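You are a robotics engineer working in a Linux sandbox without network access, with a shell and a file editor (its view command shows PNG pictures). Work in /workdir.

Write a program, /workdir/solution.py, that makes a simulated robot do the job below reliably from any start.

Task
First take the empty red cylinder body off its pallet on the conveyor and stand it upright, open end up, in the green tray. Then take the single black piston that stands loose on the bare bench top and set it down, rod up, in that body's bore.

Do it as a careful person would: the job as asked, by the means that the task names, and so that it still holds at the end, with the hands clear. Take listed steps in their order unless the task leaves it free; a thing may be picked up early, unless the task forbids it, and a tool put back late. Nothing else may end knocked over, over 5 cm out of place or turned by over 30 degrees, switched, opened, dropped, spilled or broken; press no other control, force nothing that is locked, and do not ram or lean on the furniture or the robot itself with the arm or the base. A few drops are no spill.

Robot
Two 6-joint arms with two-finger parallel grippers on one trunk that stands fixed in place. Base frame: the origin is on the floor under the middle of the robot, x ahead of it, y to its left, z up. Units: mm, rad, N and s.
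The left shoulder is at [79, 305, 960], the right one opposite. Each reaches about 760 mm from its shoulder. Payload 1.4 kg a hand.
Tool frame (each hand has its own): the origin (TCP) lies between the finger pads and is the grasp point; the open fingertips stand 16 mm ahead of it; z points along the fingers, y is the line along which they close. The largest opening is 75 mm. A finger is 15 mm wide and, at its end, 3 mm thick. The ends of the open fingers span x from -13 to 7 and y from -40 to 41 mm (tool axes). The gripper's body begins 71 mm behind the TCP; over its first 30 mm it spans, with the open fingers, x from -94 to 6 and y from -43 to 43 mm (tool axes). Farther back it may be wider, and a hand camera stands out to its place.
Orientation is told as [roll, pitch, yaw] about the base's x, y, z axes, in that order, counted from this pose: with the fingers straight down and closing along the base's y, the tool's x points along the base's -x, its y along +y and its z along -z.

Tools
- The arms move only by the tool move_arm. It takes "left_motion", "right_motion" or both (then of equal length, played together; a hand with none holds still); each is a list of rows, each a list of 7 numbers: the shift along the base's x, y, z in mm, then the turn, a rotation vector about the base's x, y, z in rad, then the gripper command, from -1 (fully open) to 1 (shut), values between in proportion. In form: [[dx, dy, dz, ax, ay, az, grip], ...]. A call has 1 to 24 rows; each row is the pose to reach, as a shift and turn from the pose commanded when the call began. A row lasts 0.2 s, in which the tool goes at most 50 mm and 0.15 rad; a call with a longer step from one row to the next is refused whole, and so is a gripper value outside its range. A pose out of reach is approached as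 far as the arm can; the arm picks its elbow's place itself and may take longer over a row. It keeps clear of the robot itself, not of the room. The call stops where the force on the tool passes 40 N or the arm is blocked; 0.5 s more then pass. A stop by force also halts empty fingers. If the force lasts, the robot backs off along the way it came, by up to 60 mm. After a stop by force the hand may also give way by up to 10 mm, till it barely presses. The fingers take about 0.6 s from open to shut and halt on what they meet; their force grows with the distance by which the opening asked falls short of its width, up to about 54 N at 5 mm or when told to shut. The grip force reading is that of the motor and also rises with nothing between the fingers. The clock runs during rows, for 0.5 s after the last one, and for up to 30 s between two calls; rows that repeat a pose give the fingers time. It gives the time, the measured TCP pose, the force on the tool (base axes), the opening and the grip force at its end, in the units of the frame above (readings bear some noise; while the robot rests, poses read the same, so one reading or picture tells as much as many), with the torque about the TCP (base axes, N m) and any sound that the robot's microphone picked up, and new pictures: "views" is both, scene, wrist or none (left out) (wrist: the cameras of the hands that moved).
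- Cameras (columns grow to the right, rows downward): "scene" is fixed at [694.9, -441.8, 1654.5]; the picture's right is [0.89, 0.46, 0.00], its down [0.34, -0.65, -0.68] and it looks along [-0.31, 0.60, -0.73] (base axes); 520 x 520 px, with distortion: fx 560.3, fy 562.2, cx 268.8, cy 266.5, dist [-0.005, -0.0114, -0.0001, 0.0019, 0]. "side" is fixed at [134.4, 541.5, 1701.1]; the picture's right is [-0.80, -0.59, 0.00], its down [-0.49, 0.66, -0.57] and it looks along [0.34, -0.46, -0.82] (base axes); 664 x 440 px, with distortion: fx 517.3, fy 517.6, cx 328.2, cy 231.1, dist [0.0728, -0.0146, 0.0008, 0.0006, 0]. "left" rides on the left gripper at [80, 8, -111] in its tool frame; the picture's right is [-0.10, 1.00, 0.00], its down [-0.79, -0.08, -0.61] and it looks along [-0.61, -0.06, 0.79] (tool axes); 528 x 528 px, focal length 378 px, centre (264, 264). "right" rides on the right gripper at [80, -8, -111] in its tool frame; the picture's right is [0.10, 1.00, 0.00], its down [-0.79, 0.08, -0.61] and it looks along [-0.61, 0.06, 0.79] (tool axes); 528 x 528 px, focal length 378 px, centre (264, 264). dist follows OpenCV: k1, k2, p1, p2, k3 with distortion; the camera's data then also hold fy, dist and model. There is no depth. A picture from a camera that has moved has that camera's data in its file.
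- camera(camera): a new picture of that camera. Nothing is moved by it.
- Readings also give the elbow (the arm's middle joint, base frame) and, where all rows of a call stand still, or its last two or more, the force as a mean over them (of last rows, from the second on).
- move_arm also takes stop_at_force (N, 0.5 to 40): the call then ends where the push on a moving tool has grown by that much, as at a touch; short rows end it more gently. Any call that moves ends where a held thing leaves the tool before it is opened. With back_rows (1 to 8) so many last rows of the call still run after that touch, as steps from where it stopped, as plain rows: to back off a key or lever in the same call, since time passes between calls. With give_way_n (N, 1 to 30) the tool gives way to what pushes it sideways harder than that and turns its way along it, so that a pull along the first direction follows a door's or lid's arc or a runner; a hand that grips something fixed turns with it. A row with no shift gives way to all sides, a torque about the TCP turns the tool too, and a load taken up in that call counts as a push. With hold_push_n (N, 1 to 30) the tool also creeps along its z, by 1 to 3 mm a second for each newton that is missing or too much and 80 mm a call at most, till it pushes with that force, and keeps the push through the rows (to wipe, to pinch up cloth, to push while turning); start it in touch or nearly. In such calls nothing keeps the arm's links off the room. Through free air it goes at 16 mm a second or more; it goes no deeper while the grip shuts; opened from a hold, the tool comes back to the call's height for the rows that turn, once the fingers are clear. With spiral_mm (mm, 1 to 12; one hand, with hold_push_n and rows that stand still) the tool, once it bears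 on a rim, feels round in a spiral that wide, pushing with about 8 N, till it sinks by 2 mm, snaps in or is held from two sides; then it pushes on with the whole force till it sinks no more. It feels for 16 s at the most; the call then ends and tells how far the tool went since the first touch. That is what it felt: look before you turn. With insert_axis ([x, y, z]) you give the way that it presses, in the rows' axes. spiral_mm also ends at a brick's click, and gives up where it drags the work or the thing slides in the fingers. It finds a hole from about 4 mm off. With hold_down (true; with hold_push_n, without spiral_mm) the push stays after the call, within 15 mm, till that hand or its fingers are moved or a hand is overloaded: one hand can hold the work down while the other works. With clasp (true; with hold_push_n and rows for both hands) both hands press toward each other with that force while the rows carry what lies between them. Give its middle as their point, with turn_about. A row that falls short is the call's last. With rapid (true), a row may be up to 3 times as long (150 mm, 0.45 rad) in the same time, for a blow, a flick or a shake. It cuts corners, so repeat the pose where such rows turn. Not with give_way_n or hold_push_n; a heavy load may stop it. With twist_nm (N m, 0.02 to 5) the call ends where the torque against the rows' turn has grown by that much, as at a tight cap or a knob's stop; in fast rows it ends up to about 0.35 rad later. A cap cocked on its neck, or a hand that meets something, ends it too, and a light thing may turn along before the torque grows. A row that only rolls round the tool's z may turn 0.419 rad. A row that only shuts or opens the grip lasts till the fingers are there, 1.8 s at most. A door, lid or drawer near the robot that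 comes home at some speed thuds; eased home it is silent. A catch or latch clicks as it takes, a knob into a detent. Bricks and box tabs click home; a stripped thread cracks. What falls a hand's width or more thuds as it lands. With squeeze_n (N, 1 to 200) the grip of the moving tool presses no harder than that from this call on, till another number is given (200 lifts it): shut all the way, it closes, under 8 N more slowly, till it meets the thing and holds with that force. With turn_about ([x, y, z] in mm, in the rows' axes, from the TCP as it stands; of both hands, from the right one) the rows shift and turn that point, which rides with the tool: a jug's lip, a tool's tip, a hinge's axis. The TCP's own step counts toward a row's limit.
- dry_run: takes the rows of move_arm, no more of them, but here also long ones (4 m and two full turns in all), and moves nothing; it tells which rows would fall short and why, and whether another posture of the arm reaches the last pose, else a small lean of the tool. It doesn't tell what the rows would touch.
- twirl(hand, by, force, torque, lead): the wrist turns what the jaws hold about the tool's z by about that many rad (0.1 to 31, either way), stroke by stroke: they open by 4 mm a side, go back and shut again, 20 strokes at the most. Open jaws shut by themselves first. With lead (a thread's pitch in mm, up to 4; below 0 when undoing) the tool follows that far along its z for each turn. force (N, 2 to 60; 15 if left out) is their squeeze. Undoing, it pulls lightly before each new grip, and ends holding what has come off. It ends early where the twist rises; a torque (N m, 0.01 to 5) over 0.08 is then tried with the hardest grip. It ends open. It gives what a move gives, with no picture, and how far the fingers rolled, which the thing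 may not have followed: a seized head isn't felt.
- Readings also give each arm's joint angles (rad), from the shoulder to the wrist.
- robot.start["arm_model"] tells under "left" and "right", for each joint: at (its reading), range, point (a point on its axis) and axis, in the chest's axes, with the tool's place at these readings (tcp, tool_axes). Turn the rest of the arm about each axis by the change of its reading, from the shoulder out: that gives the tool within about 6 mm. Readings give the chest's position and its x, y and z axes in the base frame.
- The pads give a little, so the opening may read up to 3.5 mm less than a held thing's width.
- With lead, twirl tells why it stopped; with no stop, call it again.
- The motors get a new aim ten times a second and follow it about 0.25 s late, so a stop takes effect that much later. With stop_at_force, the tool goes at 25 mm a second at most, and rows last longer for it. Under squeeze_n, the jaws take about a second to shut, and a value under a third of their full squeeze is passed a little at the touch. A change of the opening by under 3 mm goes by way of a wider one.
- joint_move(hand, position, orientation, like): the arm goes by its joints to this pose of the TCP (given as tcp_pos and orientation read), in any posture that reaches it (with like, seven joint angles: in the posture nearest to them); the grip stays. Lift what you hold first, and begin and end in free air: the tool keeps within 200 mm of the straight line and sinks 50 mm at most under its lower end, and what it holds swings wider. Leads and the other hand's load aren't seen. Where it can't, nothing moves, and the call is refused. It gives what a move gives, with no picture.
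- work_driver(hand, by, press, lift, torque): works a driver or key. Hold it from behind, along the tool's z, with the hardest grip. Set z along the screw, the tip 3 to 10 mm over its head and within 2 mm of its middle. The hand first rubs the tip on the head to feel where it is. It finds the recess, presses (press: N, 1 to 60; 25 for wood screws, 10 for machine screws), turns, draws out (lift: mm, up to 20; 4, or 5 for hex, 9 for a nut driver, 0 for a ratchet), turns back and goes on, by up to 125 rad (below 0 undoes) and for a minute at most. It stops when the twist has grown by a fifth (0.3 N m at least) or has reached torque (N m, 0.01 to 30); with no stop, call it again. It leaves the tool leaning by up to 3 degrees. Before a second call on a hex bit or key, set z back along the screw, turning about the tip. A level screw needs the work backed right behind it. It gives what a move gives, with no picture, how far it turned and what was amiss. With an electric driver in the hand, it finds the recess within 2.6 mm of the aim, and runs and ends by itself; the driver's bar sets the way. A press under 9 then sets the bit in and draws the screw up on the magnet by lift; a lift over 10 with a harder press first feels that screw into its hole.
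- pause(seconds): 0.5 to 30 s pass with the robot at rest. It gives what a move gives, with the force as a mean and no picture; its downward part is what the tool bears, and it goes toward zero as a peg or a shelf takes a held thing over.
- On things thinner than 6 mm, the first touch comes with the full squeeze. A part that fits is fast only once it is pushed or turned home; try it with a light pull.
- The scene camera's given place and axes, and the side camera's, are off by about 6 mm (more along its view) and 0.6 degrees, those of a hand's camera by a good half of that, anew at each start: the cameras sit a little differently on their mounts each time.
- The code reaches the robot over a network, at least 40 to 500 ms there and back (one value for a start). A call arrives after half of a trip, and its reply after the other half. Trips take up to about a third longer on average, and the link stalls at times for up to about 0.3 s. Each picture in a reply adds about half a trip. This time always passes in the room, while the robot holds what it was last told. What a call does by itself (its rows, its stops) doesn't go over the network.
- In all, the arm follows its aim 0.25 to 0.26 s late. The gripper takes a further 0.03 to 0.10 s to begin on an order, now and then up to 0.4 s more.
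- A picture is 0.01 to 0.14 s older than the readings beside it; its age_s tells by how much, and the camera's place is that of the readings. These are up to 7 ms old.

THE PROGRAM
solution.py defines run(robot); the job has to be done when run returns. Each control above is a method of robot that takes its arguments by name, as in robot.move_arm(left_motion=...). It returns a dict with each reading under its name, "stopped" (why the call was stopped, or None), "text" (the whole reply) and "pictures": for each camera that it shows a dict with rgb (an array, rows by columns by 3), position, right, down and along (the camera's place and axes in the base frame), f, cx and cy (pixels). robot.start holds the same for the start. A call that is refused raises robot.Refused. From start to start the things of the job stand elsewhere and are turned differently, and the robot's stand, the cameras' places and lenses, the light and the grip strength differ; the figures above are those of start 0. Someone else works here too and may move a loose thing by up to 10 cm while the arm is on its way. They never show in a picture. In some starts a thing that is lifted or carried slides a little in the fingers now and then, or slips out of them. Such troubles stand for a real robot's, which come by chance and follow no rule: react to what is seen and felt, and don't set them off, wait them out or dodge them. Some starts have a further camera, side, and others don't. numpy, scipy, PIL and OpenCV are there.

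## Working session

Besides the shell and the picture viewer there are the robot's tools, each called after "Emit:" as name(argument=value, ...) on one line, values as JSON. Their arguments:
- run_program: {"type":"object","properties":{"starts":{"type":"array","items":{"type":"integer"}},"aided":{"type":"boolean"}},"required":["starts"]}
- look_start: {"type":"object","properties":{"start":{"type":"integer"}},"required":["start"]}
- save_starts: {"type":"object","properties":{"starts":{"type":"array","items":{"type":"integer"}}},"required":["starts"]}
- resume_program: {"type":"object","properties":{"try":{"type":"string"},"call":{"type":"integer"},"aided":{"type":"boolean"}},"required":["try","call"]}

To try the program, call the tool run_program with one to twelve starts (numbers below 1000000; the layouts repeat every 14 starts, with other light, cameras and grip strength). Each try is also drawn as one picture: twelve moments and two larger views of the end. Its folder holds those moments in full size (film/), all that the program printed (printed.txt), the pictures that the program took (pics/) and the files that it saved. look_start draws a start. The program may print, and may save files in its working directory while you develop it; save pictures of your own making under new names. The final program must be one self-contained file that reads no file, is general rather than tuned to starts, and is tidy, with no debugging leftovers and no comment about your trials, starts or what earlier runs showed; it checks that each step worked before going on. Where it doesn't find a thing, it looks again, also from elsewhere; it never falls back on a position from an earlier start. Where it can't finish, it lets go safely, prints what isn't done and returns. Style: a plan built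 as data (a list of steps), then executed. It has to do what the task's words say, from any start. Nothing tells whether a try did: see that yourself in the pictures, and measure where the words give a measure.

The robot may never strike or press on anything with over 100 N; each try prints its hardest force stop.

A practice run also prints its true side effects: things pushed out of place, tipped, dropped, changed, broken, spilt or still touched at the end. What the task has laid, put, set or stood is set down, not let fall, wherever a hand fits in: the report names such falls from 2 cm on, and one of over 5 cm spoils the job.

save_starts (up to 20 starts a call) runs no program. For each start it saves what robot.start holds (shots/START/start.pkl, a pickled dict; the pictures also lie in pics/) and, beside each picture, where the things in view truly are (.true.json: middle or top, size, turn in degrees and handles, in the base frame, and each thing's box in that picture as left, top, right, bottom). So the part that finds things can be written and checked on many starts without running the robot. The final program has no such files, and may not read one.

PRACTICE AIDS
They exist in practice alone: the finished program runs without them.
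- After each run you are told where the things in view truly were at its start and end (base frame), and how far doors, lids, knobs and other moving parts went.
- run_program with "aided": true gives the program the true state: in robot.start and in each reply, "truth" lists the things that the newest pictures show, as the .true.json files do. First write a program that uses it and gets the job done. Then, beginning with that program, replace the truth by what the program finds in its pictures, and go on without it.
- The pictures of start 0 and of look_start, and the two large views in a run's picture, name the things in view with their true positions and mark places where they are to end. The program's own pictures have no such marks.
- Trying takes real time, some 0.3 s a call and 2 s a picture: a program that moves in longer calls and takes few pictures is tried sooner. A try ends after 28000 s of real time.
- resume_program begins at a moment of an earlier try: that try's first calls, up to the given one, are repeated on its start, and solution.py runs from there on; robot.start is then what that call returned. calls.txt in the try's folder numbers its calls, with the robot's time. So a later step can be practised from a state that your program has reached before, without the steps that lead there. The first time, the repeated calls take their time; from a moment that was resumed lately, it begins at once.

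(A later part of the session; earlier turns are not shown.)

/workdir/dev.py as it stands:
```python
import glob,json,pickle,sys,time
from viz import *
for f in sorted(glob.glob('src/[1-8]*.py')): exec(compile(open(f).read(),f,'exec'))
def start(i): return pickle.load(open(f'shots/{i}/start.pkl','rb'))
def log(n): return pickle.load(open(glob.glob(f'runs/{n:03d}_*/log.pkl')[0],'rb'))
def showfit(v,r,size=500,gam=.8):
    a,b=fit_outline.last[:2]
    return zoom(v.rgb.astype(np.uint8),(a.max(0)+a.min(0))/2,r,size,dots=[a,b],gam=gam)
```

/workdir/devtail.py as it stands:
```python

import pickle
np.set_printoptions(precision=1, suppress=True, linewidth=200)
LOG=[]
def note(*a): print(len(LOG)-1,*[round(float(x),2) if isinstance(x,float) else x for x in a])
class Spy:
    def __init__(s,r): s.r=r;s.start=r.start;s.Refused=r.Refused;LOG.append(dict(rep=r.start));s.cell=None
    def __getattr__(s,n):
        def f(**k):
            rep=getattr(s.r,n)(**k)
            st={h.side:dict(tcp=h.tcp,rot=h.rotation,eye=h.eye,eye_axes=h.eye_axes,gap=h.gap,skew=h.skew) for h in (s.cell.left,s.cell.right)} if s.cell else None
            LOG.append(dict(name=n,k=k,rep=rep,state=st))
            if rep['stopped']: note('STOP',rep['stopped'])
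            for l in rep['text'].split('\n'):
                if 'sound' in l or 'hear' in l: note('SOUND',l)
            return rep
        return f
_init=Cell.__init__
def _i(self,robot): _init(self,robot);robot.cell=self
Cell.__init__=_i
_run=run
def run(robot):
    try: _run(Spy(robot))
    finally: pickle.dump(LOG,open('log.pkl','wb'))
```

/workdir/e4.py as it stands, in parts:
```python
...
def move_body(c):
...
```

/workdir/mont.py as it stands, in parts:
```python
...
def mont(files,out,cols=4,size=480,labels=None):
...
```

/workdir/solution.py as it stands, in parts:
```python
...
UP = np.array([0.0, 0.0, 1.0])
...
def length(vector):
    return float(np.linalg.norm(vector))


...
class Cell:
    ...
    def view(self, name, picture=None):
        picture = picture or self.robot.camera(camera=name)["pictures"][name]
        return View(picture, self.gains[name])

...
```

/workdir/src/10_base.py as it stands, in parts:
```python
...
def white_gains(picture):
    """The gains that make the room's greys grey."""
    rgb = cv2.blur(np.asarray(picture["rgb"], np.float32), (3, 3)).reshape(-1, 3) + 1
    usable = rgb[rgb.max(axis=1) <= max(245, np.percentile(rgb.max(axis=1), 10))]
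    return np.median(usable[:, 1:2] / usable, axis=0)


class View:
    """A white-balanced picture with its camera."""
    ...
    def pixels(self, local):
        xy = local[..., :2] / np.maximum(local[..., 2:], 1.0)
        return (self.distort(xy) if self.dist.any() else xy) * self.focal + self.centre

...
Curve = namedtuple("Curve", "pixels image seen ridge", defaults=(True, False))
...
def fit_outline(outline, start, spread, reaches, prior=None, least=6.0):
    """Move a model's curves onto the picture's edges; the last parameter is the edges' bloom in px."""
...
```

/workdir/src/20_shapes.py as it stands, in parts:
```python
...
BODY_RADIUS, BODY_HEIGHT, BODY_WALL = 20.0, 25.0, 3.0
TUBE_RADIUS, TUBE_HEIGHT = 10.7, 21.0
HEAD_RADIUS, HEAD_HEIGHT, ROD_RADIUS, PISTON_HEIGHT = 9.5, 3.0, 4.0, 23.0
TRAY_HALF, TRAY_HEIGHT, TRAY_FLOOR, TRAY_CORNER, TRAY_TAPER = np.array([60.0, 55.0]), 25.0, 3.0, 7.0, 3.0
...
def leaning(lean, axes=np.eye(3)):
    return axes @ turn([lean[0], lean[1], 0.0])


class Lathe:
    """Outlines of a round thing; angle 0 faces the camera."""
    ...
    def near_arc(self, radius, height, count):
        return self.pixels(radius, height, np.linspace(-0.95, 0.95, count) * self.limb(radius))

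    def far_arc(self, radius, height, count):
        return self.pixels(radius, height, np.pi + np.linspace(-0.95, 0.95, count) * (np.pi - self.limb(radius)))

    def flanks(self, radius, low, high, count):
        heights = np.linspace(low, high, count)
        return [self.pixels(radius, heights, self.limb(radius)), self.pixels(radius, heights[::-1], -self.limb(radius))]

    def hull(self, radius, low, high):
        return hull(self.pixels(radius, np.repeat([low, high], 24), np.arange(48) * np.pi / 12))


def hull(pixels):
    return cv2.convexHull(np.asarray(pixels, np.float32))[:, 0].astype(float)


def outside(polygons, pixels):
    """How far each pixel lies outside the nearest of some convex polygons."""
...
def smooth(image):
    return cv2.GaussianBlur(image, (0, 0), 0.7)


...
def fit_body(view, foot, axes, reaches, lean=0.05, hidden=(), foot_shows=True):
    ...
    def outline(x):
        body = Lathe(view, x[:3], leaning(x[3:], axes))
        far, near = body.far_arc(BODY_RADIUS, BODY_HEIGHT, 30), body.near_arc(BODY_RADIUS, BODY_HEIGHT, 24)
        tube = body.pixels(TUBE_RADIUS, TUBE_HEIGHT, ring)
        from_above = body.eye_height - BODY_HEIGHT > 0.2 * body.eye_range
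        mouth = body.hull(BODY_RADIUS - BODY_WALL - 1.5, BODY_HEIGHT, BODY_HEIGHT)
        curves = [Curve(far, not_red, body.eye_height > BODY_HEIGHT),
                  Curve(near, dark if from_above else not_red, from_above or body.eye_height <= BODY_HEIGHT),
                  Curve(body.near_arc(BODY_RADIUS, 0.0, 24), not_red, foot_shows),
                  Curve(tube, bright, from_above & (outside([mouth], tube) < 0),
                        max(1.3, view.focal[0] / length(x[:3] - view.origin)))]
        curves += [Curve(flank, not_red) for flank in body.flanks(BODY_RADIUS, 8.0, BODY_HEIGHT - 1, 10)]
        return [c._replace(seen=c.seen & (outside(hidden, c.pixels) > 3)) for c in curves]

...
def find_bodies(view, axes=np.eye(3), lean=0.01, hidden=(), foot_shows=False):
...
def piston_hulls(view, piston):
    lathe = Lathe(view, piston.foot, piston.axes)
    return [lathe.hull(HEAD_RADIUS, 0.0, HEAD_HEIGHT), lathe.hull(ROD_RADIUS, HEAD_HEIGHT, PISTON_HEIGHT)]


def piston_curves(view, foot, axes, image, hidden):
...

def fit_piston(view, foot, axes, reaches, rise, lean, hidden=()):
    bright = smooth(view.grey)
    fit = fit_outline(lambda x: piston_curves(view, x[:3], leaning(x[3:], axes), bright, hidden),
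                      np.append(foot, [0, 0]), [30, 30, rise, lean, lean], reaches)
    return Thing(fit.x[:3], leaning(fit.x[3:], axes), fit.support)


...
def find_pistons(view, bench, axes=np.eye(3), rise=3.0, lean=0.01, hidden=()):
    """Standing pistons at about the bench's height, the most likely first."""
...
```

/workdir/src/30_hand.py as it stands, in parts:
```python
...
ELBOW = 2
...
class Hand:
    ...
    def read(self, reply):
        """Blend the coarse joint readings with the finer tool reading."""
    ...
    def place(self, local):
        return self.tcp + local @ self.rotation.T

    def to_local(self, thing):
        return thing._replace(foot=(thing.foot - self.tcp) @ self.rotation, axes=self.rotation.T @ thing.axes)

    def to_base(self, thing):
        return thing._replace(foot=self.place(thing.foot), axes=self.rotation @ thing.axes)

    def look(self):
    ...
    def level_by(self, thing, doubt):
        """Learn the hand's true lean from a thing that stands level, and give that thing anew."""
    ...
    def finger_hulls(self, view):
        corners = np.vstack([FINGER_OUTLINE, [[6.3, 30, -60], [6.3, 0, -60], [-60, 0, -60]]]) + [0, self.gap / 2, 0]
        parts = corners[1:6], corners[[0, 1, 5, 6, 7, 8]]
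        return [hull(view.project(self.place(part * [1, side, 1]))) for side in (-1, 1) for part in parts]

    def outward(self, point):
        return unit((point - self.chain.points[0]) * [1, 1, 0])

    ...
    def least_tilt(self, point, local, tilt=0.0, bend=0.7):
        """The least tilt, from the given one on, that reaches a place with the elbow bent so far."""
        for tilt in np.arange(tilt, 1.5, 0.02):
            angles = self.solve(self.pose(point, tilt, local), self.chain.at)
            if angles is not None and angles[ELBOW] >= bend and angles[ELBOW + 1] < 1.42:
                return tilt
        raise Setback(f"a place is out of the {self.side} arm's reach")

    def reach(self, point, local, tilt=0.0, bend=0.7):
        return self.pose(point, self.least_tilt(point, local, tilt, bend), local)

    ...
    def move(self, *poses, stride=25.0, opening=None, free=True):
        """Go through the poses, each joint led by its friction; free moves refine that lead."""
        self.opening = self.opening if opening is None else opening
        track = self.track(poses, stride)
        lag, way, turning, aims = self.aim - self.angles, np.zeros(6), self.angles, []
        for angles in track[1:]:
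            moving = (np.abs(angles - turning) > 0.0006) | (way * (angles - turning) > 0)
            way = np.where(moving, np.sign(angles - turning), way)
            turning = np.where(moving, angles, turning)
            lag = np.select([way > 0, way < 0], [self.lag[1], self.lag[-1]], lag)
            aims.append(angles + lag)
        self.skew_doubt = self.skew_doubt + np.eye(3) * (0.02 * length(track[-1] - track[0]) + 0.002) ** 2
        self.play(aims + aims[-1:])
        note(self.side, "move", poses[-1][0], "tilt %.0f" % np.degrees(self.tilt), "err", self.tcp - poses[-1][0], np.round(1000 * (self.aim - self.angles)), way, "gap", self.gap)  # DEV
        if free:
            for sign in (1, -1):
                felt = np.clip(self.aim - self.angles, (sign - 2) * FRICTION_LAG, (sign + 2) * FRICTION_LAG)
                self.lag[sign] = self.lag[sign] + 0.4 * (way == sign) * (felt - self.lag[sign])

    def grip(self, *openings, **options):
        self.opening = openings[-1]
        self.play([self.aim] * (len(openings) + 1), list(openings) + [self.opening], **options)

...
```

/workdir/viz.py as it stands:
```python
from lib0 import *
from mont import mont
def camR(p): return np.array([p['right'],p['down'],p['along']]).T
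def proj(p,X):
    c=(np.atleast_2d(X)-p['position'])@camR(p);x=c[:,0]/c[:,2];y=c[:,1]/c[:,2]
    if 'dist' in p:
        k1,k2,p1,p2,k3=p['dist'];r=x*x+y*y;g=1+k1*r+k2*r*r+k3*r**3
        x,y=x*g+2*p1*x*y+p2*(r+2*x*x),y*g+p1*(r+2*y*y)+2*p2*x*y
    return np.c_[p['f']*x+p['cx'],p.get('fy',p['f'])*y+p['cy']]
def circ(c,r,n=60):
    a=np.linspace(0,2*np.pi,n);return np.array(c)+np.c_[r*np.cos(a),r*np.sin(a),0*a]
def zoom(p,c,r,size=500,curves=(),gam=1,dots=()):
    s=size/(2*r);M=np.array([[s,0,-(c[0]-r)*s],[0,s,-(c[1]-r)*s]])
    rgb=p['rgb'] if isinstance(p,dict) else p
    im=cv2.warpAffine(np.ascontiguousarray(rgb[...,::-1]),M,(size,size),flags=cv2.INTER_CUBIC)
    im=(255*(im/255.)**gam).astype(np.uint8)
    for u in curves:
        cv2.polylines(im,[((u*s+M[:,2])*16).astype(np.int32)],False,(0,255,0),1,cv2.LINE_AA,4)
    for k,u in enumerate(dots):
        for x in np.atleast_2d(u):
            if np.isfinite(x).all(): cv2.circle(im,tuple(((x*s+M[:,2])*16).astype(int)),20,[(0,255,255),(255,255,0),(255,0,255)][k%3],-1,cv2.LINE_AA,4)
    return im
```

View /workdir/v/a.png

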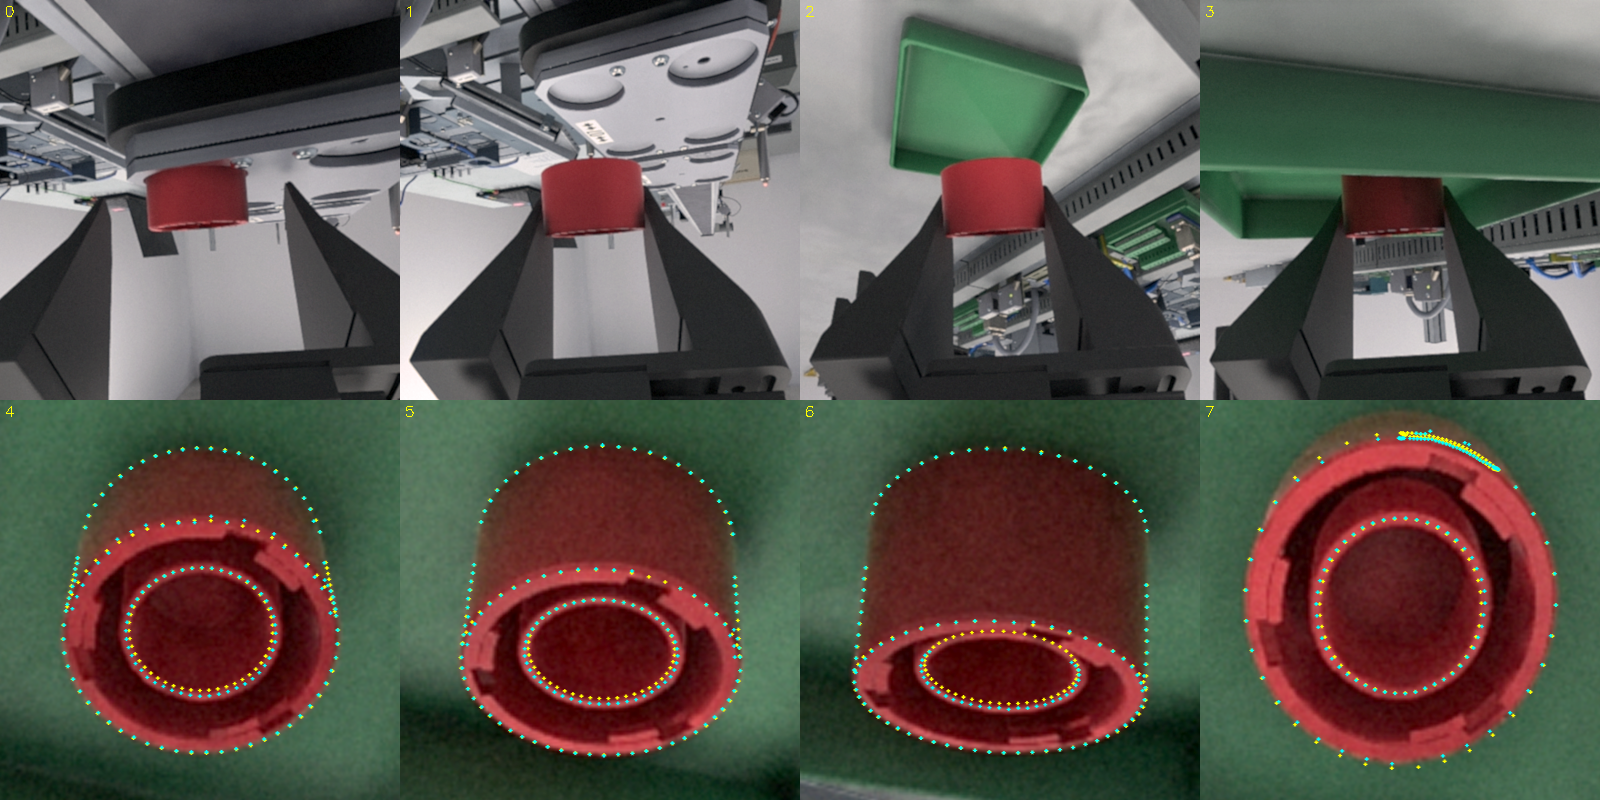

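```bash
cd /workdir && cat >> dev.py <<'E'
def hv(L,k):
    e=L[k];h=e['k']['camera'];v=View(e['rep']['pictures'][h],white_gains(L[0]['rep']['pictures'][h]))
    if h in e['state']:
        s=e['state'][h];v.origin=s['tcp']+s['rot']@s['eye'];v.axes=s['rot']@s['eye_axes'];v.s=s
    v.u8=v.rgb.clip(0,255).astype(np.uint8)
    return v
E
sed -i 's/v.rgb.astype(np.uint8),(a.max/v.rgb.clip(0,255).astype(np.uint8),(a.max/' dev.py
cat > a6.py <<'E'
from dev import *
L=log(7)
for k in (24,28,30,32,34,36,38):
    v=hv(L,k);b=find_bodies(v,lean=.06,foot_shows=True)[0]
    nr=smooth(v.rgb[...,1]-v.rgb[...,0]);br=smooth(v.grey);ring=np.linspace(0,2*np.pi,48,endpoint=False)
    def ol(x):
        B=Lathe(v,x[:3],leaning(x[3:5],b.axes));mouth=B.hull(15,25,25)
        ti,to=B.pixels(x[5],x[7],ring),B.pixels(x[6],x[7],ring)
        return [Curve(B.far_arc(20,25,30),nr),Curve(B.near_arc(20,x[8],24),-br),Curve(B.near_arc(20,x[9],24),nr),Curve(ti,br,outside([mouth],ti)<0),Curve(to,-br,outside([mouth],to)<0)]+[Curve(f,nr) for f in B.flanks(20,3,24,10)]
    f=fit_outline(ol,np.r_[b.foot,0,0,10.2,11.7,21.5,25,0],[30,30,30,.02,.02,1,1,2,1,1],[3,2,2,1.5],least=3)
    print(k,f.x[:3],np.degrees(leaning(f.x[3:5],b.axes)[:2,2]),f.x[5:],round(f.support,2),round(fit_outline.last[2],2))
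L=pickle.load(open('runs/002_start4/log.pkl','rb'))
ims=[]
for p in [L[k]['rep']['pictures']['right'] for k in (6,7,8,10)]+[start(i)['pictures']['right'] for i in(1,15,29,43,57,11,25,39,53)]:
    v=View(p);o=find_pistons(v,790,rise=10,lean=.04)
    if not o: print('none');continue
    o=o[0];br=smooth(v.grey)
    import dev
    def ol(x):
        dev.HEAD_HEIGHT,dev.ROD_RADIUS=x[5:7]
        return piston_curves(v,x[:3],leaning(x[3:5]),br,[])
    f=fit_outline(ol,np.r_[o.foot,0,0,3,4],[30,30,30,.04,.04,2,1],[3,2,2,1.5])
    dev.HEAD_HEIGHT,dev.ROD_RADIUS=3,4
    print(round(o.support,2),f.x[:3],np.degrees(f.x[3:5]),f.x[5:],round(f.support,2),round(fit_outline.last[2],2));ims.append(showfit(v,30,400,.5))
mont([ims[2],ims[4],ims[-2],ims[-1]],'v/a.png',4,400)
E
python3 a6.py
```

```text
24 [ 419.58 -112.01  803.28] [-1.74  1.39] [ 9.88 11.97 21.98 25.51  0.54] 0.99 0.05
28 [ 420.54 -100.95  793.69] [ 0.78 -1.36] [10.27 12.08 21.82 25.29 -0.11] 0.96 -0.01
30 [ 421.02 -102.38  793.53] [-0.04 -0.02] [10.31 11.96 22.08 25.8   0.33] 0.92 0.02
32 [ 420.63 -102.44  793.7 ] [ 0.24 -0.07] [10.41 11.94 22.1  25.73  0.32] 0.91 0.02
34 [ 423.82 -103.26  795.07] [-0.68 -0.45] [10.32 11.98 21.9  25.34 -0.14] 0.94 0.04
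36 [ 423.84 -103.12  796.17] [-1.12 -1.01] [10.08 11.95 21.96 25.63  0.26] 0.96 0.07
38 [ 423.6  -104.12  797.05] [-1.08 -0.79] [ 9.99 11.97 21.97 25.66  0.61] 0.96 0.06
0.98 [ 474.96 -197.42  784.44] [ 0.82 -0.38] [3.44 3.85] 1.0 0.01
0.97 [ 475.28 -198.85  785.96] [ 1.01 -0.54] [3.23 3.85] 1.0 0.01
0.97 [ 475.67 -199.02  786.55] [ 1.09 -0.77] [3.35 3.92] 1.0 0.02
0.98 [ 475.   -198.28  786.02] [ 1.13 -0.36] [3.35 3.86] 1.0 0.01
0.98 [ 440.6  -294.67  781.55] [2.21 0.24] [2.93 3.87] 1.0 0.0
0.98 [ 447.15 -289.83  778.44] [ 1.84 -0.21] [3.08 3.93] 1.0 0.02
0.98 [ 438.07 -287.67  790.41] [ 2.14 -0.4 ] [2.92 3.93] 1.0 0.03
0.98 [ 442.15 -287.74  781.26] [ 2.3  -0.26] [2.88 3.87] 1.0 0.03
0.97 [ 445.76 -294.3   779.54] [1.97 0.11] [2.92 3.77] 1.0 -0.0
0.97 [ 477.6  -292.01  781.78] [-0.17 -1.32] [3.61 3.76] 1.0 0.07
0.97 [ 475.95 -295.25  785.55] [-0.76 -1.64] [3.83 3.96] 1.0 0.09
0.98 [ 480.17 -289.68  776.05] [-0.26 -1.73] [3.74 3.89] 1.0 0.09
0.97 [ 489.97 -291.98  778.66] [-0.64 -0.99] [3.71 3.67] 1.0 0.05
```

View /workdir/v/a.png

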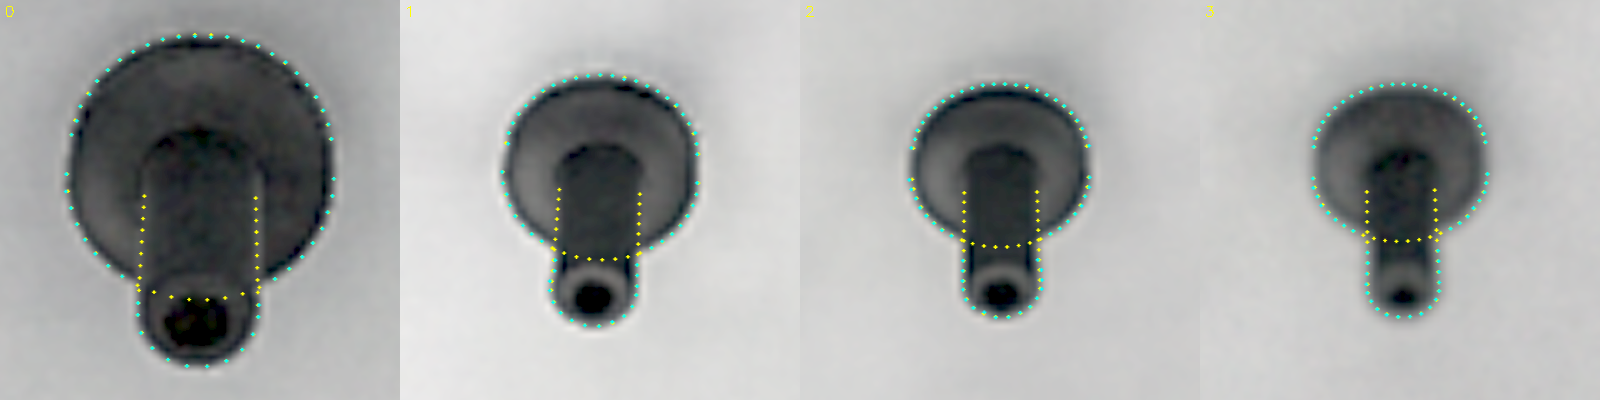

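```bash
cd /workdir && python3 - <<'E'
s=open('src/20_shapes.py').read()
s=s.replace("TUBE_RADIUS, TUBE_HEIGHT = 10.7, 21.0","RIM_RADIUS, TUBE_RADIUS, TUBE_HEIGHT, BORE_FLOOR = 19.5, 11.1, 22.0, 3.0")
s=s.replace("= 9.5, 3.0, 4.0, 23.0","= 9.3, 3.2, 3.8, 22.6")
s=s.replace("body.near_arc(BODY_RADIUS, BODY_HEIGHT, 24)","body.near_arc(RIM_RADIUS, BODY_HEIGHT, 24)")
s=s.replace("""def fit_piston(view, foot, axes, reaches, rise, lean, hidden=()):
    bright = smooth(view.grey)""","""def fit_piston(view, foot, axes, reaches, rise, lean, hidden=()):
    bright = smooth(view.rgb[..., :2]).max(axis=2)""")
open('src/20_shapes.py','w').write(s)
s=open('src/30_hand.py').read()
s=s.replace("        if free:\n","        if free and self.angles[ELBOW] > 0.8:\n")
open('src/30_hand.py','w').write(s)
s=open('e4.py').read()
s=s[:s.index('def run(robot)')]
open('e4b.py','w').write(s)
E
cat > e5.py <<'E'
TIP=np.array([0,0,10.])
def run(robot):
    c=Cell(robot)
    body,tray=move_body(c)
    h=c.right
    pi=[p for p in find_pistons(c.view('scene'),tray.foot[2]) if length(p.foot-tray.foot)<500][0];note(pi.foot,pi.support)
    tilt=max(h.least_tilt(pi.foot+UP*30,TIP,0.25,0.8),h.least_tilt(body.foot+UP*50,TIP,0.25,0.9))
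    h.move(h.reach(pi.foot+UP*80-h.outward(pi.foot)*20,TIP,tilt),opening=36)
    v=h.look();pi=h.level_by(find_pistons(v,pi.foot[2],rise=10,lean=.04,hidden=h.finger_hulls(v))[0],0.02)
    for up in (42,26,19,19):
        h.move(h.reach(pi.foot+UP*up,TIP,tilt),stride=10)
        v=h.look();pi=h.level_by(fit_piston(v,pi.foot,np.eye(3),[12,6,3,2,2],5,0.02,h.finger_hulls(v)),0.02)
    h.grip(20,14,11,9,0)
    held=h.to_local(pi);note('gap',h.gap,held.foot,np.degrees(np.arcsin(held.axes[:2,2])))
    def inhand(held,v):
        b=h.to_base(held);b=fit_piston(v,b.foot,b.axes,[8,4,2,2],2,0.03,h.finger_hulls(v));held=h.to_local(b);note('held',held.foot,np.degrees(np.arcsin(held.axes[:2,2])),b.support);return held
    h.look()
    h.move(h.reach(h.place(TIP)+UP*55,TIP,tilt))
    held=inhand(held,h.look())
    h.move(h.reach(body.foot+UP*55,held.foot,tilt))
    v=h.look();body=h.level_by(find_bodies(v,lean=0.03,hidden=h.finger_hulls(v)+piston_hulls(v,h.to_base(held)),foot_shows=True)[0],0.01)
    for off in ((0,0),(0,0),(0,0),(1,0),(-1,0),(0,1),(0,-1.5),(2,0)):
        o=h.outward(body.foot);A=np.array([o,np.cross(UP,o),UP]).T
        for up in (16,7,2.5,-2,-7):
            h.move(h.reach(body.foot+UP*(TUBE_HEIGHT+up)+A[:,:2]@off,held.foot,tilt),stride=4,free=up>0)
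            v=h.look()
            if up==-7: inhand(held,v)
            body=fit_body(v,body.foot,np.eye(3),[8,4,2,2],0.01,h.finger_hulls(v)+piston_hulls(v,h.to_base(held)))
            note('REL',off,up,(h.place(held.foot)-body.foot-body.axes[:,2]*TUBE_HEIGHT)@A,'body',body.foot@A,body.support)
    h.move(h.reach(body.foot+UP*55,held.foot,tilt))
E
cat src/[1-4]*.py e4b.py e5.py devtail.py > solution.py; sed -i 's/^def note(\*a): print(\(.*\))$/NOTES=open("notes.txt","w",buffering=1)\ndef note(*a): print(\1,file=NOTES)/' devtail.py;  cat src/[1-4]*.py e4b.py e5.py devtail.py > solution.py
```

```text
(no output)
```

Emit:
run_program(starts=[2], aided=true)

```text
start 2: the program ran to its end; ended at 108 s after 124 calls; force stops 0; side effects: black piston is still touched; picture: runs/008_start2/film.png
truly, at the start (base frame, mm): wide-bore cylinder body middle [681.0, 118.0, 972.0], turned 10.0 degrees; good tray top [417.0, -106.0, 793.0], turned 19.0 degrees; wide piston middle [469.0, -215.0, 801.0], turned 33.0 degrees; pallet body bore top [681.0, 118.0, 962.0], turned -90.0 degrees; parts tray middle [417.0, -106.0, 802.0], turned 19.0 degrees; fallen cylinder cap middle [716.0, -312.0, 795.0], turned -70.0 degrees
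truly, at the end (base frame, mm): wide-bore cylinder body middle [423.0, -109.0, 806.0], turned -26.0 degrees; good tray top [418.0, -107.0, 793.0], turned 19.0 degrees; wide piston middle [424.0, -108.0, 863.0], turned 48.0 degrees; pallet body bore top [423.0, -109.0, 797.0], turned -126.0 degrees; parts tray middle [418.0, -107.0, 802.0], turned 19.0 degrees; fallen cylinder cap middle [716.0, -312.0, 795.0], turned -70.0 degrees; workpiece pallet middle [734.0, 150.0, 947.0], turned -90.0 degrees
truly, parts that move: right clamp knob turns from 0 (shut) to 90 (open) degrees: 0 at the start, 0 to 0 on the way, 0 at the end
```

```bash
cd /workdir; d=$(ls -d runs/* | tail -1); grep -v left $d/notes.txt | awk '/REL/{f=1} !(f&&/move/)' | cut -c1-120
```

```text
0 [673.8 111.4 950.8] [ 424.4 -107.3  799.3]
0 right mount [-1.9  1.2  8.9  0.  -0.   0. ] 0.97
9 gap 38.8 [14.  -0.1 21.3]
12 held [11.6 -0.2 19. ] [-49.7   1. ] 0.82
15 held [12.6  0.1 17.4] [-49.8  -0.2] 0.93
27 [ 471.  -218.1  794.9] 0.99
28 right move [ 449.  -222.5  884.6] tilt 14 err [ 2.3  0.2 -0.4] [ 5.  4.  0. -6.  9.  0.] [ 1.  1. -1. -1.  1. -1.] ga
29 right level [-1.6 -1.3] skew [ 0.8  1.6 -0.2] foot [ 470.2 -212.7  787.3] 0.98
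30 right move [ 467.8 -213.2  839. ] tilt 14 err [-1.4 -0.2 -2. ] [ 4.  9. -2.  2. -8.  3.] [ 1.  1.  1. -1. -1.  1.] ga
31 right level [ 0.1 -0.5] skew [ 1.1  1.6 -0.3] foot [ 470.2 -211.9  788.8] 1.0
32 right move [ 467.8 -212.4  824.5] tilt 14 err [ 1.  -2.1  0.3] [ -0.   6.  11.  -8. -10.  -2.] [-1.  1.  1. -1. -1. -
33 right level [-0.  -0.3] skew [ 1.2  1.6 -0.3] foot [ 470.8 -213.8  788.5] 1.0
34 right move [ 468.4 -214.3  817.2] tilt 15 err [0.3 0.5 0.4] [-2. 11.  3.  1. -4.  1.] [-1.  1.  1. -1. -1.  1.] gap 3
35 right level [-0.1 -0.2] skew [ 1.2  1.6 -0.3] foot [ 471.1 -214.5  788.8] 1.0
36 right move [ 468.7 -215.   817.5] tilt 14 err [-1.3 -0.5 -0.8] [-3.  6. -3. -1.  2. -4.] [-1.  1. -1.  1.  1. -1.] ga
37 right level [0.1 0.1] skew [ 1.2  1.6 -0.3] foot [ 470.9 -214.9  789.2] 1.0
38 gap 6.5 [ 3.4  1.1 27.7] [-14.   -0.2]
40 right move [ 467.7 -216.6  871.9] tilt 14 err [-0.2  0.4 -0.7] [ -4. -14.  -2.   0.  -7.  -4.] [-1. -1. -1.  1. -1. -
41 held [ 3.   0.2 27.8] [-13.2  -0.4] 0.94
42 right move [ 417.2 -116.7  884.8] tilt 15 err [-1.3  3.7  0.3] [-1. -8. -9. 10.  3. -1.] [ 1. -1. -1.  1. -1.  1.] ga
43 right level [ 0.5 -0.2] skew [ 1.4  1.4 -0.4] foot [ 422.7 -105.3  794.3] 0.98
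44 right move [ 419.3 -107.3  860. ] tilt 14 err [-1.1 -1.5  0. ] [ 4. 11.  1. -4.  5. -6.] [ 1.  1.  1. -1.  1. -1.] ga
45 REL (0, 0) 16 [-1.8 -1.2 16.1] body [ 322.6 -292.2  794.2] 0.95
47 REL (0, 0) 7 [ 0.3 -0.7  6.9] body [ 322.7 -292.4  794.3] 0.95
49 REL (0, 0) 2.5 [ 1.2 -0.1  2.7] body [ 322.7 -292.4  794.6] 0.93
51 REL (0, 0) -2 [ 0.8 -0.3 -0.8] body [ 322.6 -291.8  794.4] 0.93
53 held [ 5.2  0.  25.2] [-14.7   0.4] 0.76
53 REL (0, 0) -7 [ 0.9 -0.3 -0.9] body [ 323.  -291.6  794.2] 0.9
55 REL (0, 0) 16 [-1.8 -0.3 12.8] body [ 322.7 -292.9  794.9] 0.93
57 REL (0, 0) 7 [ 0.3 -0.3  9.9] body [ 322.3 -292.7  794.3] 0.92
59 REL (0, 0) 2.5 [0.5 0.8 2.9] body [ 322.6 -293.   794.5] 0.95
61 REL (0, 0) -2 [-0.9  0.  -0.7] body [ 322.5 -292.9  794.1] 0.93
63 held [ 4.3  0.  25.9] [-13.5   0.2] 0.86
63 REL (0, 0) -7 [-0.8  0.  -0.8] body [ 322.9 -293.6  794. ] 0.91
65 REL (0, 0) 16 [-2.3  0.4 13. ] body [ 324.2 -293.4  794.9] 0.9
67 REL (0, 0) 7 [0.  0.4 8.6] body [ 323.6 -294.   794.3] 0.9
69 REL (0, 0) 2.5 [-1.  -0.2  1.3] body [ 323.6 -292.8  794.4] 0.91
71 REL (0, 0) -2 [-0.6 -0.3 -0.8] body [ 323.9 -293.2  794.5] 0.93
73 held [ 4.1  0.1 26.3] [-13.8  -0.1] 0.83
73 REL (0, 0) -7 [-0.4 -0.3 -0.7] body [ 324.3 -292.9  793.8] 0.94
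75 REL (1, 0) 16 [ 0.8 -0.  13.4] body [ 324.6 -292.9  795.3] 0.94
77 REL (1, 0) 7 [ 1.  -0.2  6.7] body [ 324.6 -293.   794.4] 0.94
79 REL (1, 0) 2.5 [ 0.7 -0.1  1.4] body [ 324.5 -292.7  794.8] 0.92
81 REL (1, 0) -2 [ 1.4 -0.2 -1.4] body [ 324.6 -292.8  794.7] 0.91
83 held [ 2.2  0.5 25.4] [-13.7  -0.1] 0.5
83 REL (1, 0) -7 [ 2.1 -0.1 -5.5] body [ 324.9 -292.6  794.5] 0.89
85 REL (-1, 0) 16 [ 1.8  0.5 14.2] body [ 321.9 -292.9  795.1] 0.95
87 REL (-1, 0) 7 [ 0.6 -0.6  9.8] body [ 322.3 -291.6  794.6] 0.94
89 REL (-1, 0) 2.5 [-1.  -0.4  2.3] body [ 321.6 -291.5  794.7] 0.93
91 REL (-1, 0) -2 [-1.1 -0.2 -0.8] body [ 321.9 -291.4  794.4] 0.91
93 held [ 4.   0.2 26.3] [-13.5  -0.6] 0.89
93 REL (-1, 0) -7 [-1.  -0.2 -0.8] body [ 322.3 -291.4  794.1] 0.93
95 REL (0, 1) 16 [-1.3  1.2 14.5] body [ 321.8 -292.3  795.1] 0.94
97 REL (0, 1) 7 [1.6 1.1 7.8] body [ 321.3 -293.1  794.3] 0.97
99 REL (0, 1) 2.5 [-1.7  2.2  2.1] body [ 321.7 -294.2  794.1] 0.87
101 REL (0, 1) -2 [-1.3  2.1 -0.6] body [ 321.8 -294.4  794. ] 0.88
103 held [ 3.8  0.  26.8] [-14.3   0.4] 0.61
103 REL (0, 1) -7 [-1.4  2.1 -0.5] body [ 322.2 -294.8  793.7] 0.89
105 REL (0, -1.5) 16 [-1.1 -0.2 15.4] body [ 324.  -293.   794.9] 0.95
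107 REL (0, -1.5) 7 [ 0.5 -1.7  8.3] body [ 323.7 -293.1  794.4] 0.95
109 REL (0, -1.5) 2.5 [ 0.4 -1.8  3. ] body [ 323.8 -293.   794.5] 0.92
111 REL (0, -1.5) -2 [-0.7 -1.8 -0.5] body [ 324.1 -291.5  794. ] 0.91
113 held [ 4.2  0.3 26.2] [-14.1   0.1] 0.69
113 REL (0, -1.5) -7 [-0.7 -1.8 -0.4] body [ 324.4 -290.5  793.4] 0.91
115 REL (2, 0) 16 [ 2.6  0.1 14.1] body [ 322.6 -292.3  794.9] 0.96
117 REL (2, 0) 7 [2.9 0.9 7.3] body [ 322.2 -293.4  794.4] 0.96
119 REL (2, 0) 2.5 [0.9 0.1 1.2] body [ 322.5 -293.8  794.6] 0.91
121 REL (2, 0) -2 [ 1.6  0.7 -3.4] body [ 322.6 -294.   794.8] 0.89
123 held [ 5.1 -1.2 24.9] [-13.4   0.4] 0.36
123 REL (2, 0) -7 [ 1.9 -0.2 -6.5] body [ 323.1 -293.9  794.1] 0.87
```

```bash
cd /workdir && ls && wc -l src/*.py && cat src/10_base.py
```

```text
a1.py
a2.py
a3.py
a4.py
a5.py
a6.py
crop.py
dev.py
devtail.py
e1.py
e2.py
e3.py
e4.py
e4b.py
e5.py
fing.py
lib0.py
mont.py
o.txt
pics
reach.py
runs
shots
solution.py
src
start0
summ.py
t_scene.py
v
viz.py
  141 src/10_base.py
  225 src/20_shapes.py
  215 src/30_hand.py
   13 src/40_cell.py
  594 total
"""Stand the red cylinder body in the green tray, then set the loose piston into its bore.

The arm readings are some millimetres and degrees off, so every close move is steered by the
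hand camera: known shapes are fitted to the picture and compared with the fingertips.
"""
from collections import namedtuple

import cv2
import numpy as np
from scipy import ndimage
from scipy.optimize import least_squares
from scipy.spatial.transform import Rotation

UP = np.array([0.0, 0.0, 1.0])
FINGERS_DOWN = np.diag([-1.0, 1.0, -1.0])


def turn(vector):
    return cv2.Rodrigues(np.asarray(vector, float))[0]


def turn_vector(matrix):
    return Rotation.from_matrix(matrix).as_rotvec()


def unit(vector):
    return vector / np.maximum(np.linalg.norm(vector, axis=-1, keepdims=True), 1e-9)


def length(vector):
    return float(np.linalg.norm(vector))


def white_gains(picture):
    """The gains that make the room's greys grey."""
    rgb = cv2.blur(np.asarray(picture["rgb"], np.float32), (3, 3)).reshape(-1, 3) + 1
    usable = rgb[rgb.max(axis=1) <= max(245, np.percentile(rgb.max(axis=1), 10))]
    return np.median(usable[:, 1:2] / usable, axis=0)


class View:
    """A white-balanced picture with its camera."""

    def __init__(self, picture, gains=None):
        raw = np.asarray(picture["rgb"], np.float32)
        gains = white_gains(picture) if gains is None else gains  # DEV
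        rgb = raw * np.float32(gains)
        self.rgb = np.where(raw > 245, np.maximum(rgb, np.median(rgb, axis=2, keepdims=True)), rgb)
        self.origin = np.array(picture["position"], float)
        self.axes = np.array([picture["right"], picture["down"], picture["along"]], float).T
        self.focal = np.array([picture["f"], picture.get("fy", picture["f"])], float)
        self.centre = np.array([picture["cx"], picture["cy"]], float) - 0.5
        self.dist = np.array(picture.get("dist", np.zeros(5)), float)
        self.grey = self.rgb @ np.float32([0.3, 0.59, 0.11])

    def distort(self, xy):
        k1, k2, p1, p2, k3 = self.dist
        x, y = xy[..., 0], xy[..., 1]
        r = x * x + y * y
        gain = 1 + r * (k1 + r * (k2 + r * k3))
        return np.stack([x * gain + 2 * p1 * x * y + p2 * (r + 2 * x * x),
                         y * gain + 2 * p2 * x * y + p1 * (r + 2 * y * y)], -1)

    def pixels(self, local):
        xy = local[..., :2] / np.maximum(local[..., 2:], 1.0)
        return (self.distort(xy) if self.dist.any() else xy) * self.focal + self.centre

    def project(self, points):
        return self.pixels((points - self.origin) @ self.axes)

    def ray(self, pixels):
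        seen = (np.asarray(pixels, float) - self.centre) / self.focal
        xy = seen
        for _ in range(5):
            xy = xy + seen - self.distort(xy)
        return unit(np.concatenate([xy, np.ones_like(xy[..., :1])], -1) @ self.axes.T)

    def on_level(self, pixels, height):
        ray = self.ray(pixels)
        return self.origin + ray * (height - self.origin[2]) / np.minimum(ray[..., 2:], -1e-3)

    def shows(self, pixels, margin=0):
        size = np.array(self.grey.shape[::-1]) - 1
        return np.all((pixels >= margin) & (pixels <= size - margin), axis=-1)


def sample(image, pixels):
    return ndimage.map_coordinates(image, [pixels[..., 1], pixels[..., 0]], order=1, mode="nearest")


Curve = namedtuple("Curve", "pixels image seen ridge", defaults=(True, False))
Fit = namedtuple("Fit", "x support")


def find_edges(curve, reach, least):
    """Look across a curve for the nearest clear rise of its image, from its left to its right."""
    along = unit(np.gradient(curve.pixels, axis=0))
    normal = np.stack([-along[:, 1], along[:, 0]], -1)
    offsets = np.arange(-reach - 0.5, reach + 0.51, 0.5)
    spots = curve.pixels[:, None] + offsets[:, None] * normal[:, None]
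    if curve.ridge:
        side = curve.ridge * normal[:, None]
        response = (sample(curve.image, spots - 0.4 * side) - sample(curve.image, spots - 1.6 * side)
                    + sample(curve.image, spots + 0.4 * side) - sample(curve.image, spots + 1.6 * side)) / 2
    else:
        response = sample(curve.image, spots + normal[:, None]) - sample(curve.image, spots - normal[:, None])
    before, middle, after = response[:, :-2], response[:, 1:-1], response[:, 2:]
    peaks = middle * ((middle >= before) & (middle > after))
    best = np.argmax(peaks * np.exp(-0.7 * (offsets[1:-1] / reach) ** 2), axis=1)
    before, middle, after, peaks = (a[np.arange(len(best)), best] for a in (before, middle, after, peaks))
    shift = offsets[best + 1] + 0.25 * (after - before) / np.maximum(2 * middle - before - after, 1e-6)
    inside = np.all((curve.pixels > 2) & (curve.pixels < np.array(curve.image.shape[::-1]) - 3), axis=1)
    seen = inside & curve.seen
    return normal, np.where(seen & (peaks > least), shift, np.nan), seen


def fit_outline(outline, start, spread, reaches, prior=None, least=6.0):
    """Move a model's curves onto the picture's edges; the last parameter is the edges' bloom in px."""
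    spread = np.append(spread, 0.25)
    prior = np.append(start if prior is None else prior, 0.0)
    x = np.append(start, 0.0)
    for reach in reaches:
        curves = outline(x[:-1])
        normal, shift, seen = map(np.concatenate, zip(*(find_edges(c, reach, least) for c in curves)))
        blooms = np.concatenate([np.full(len(c.pixels), float(not c.ridge)) for c in curves])
        pixels = np.concatenate([c.pixels for c in curves])
        columns = []
        for step in np.diag(spread[:-1] * 1e-3):
            moved = np.concatenate([c.pixels for c in outline(x[:-1] + step)])
            columns.append(np.sum((moved - pixels) * normal, axis=1) * 1e3)
        found = np.isfinite(shift)
        slope = np.column_stack(columns + [blooms * spread[-1]])[found]
        miss = (shift - blooms * x[-1])[found]
        change = np.zeros(len(x))
        for scale in (reach, 0.5 * reach, 0.3 * reach, 0.25 * reach):
            weight = 1 / (1 + ((miss - slope @ change) / scale) ** 2) ** 2 / (0.2 + 0.02 * reach ** 2)
            change = np.linalg.solve((slope.T * weight) @ slope + np.eye(len(x)),
                                     (slope.T * weight) @ miss + (prior - x) / spread)
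        x = x + change * spread
    fit_outline.last = (pixels, pixels + normal * shift[:, None], x[-1], miss - slope @ change)  # DEV
    return Fit(x[:-1], np.sum(np.abs(miss - slope @ change) < 0.8) / max(seen.sum(), 0.3 * len(seen)))
```

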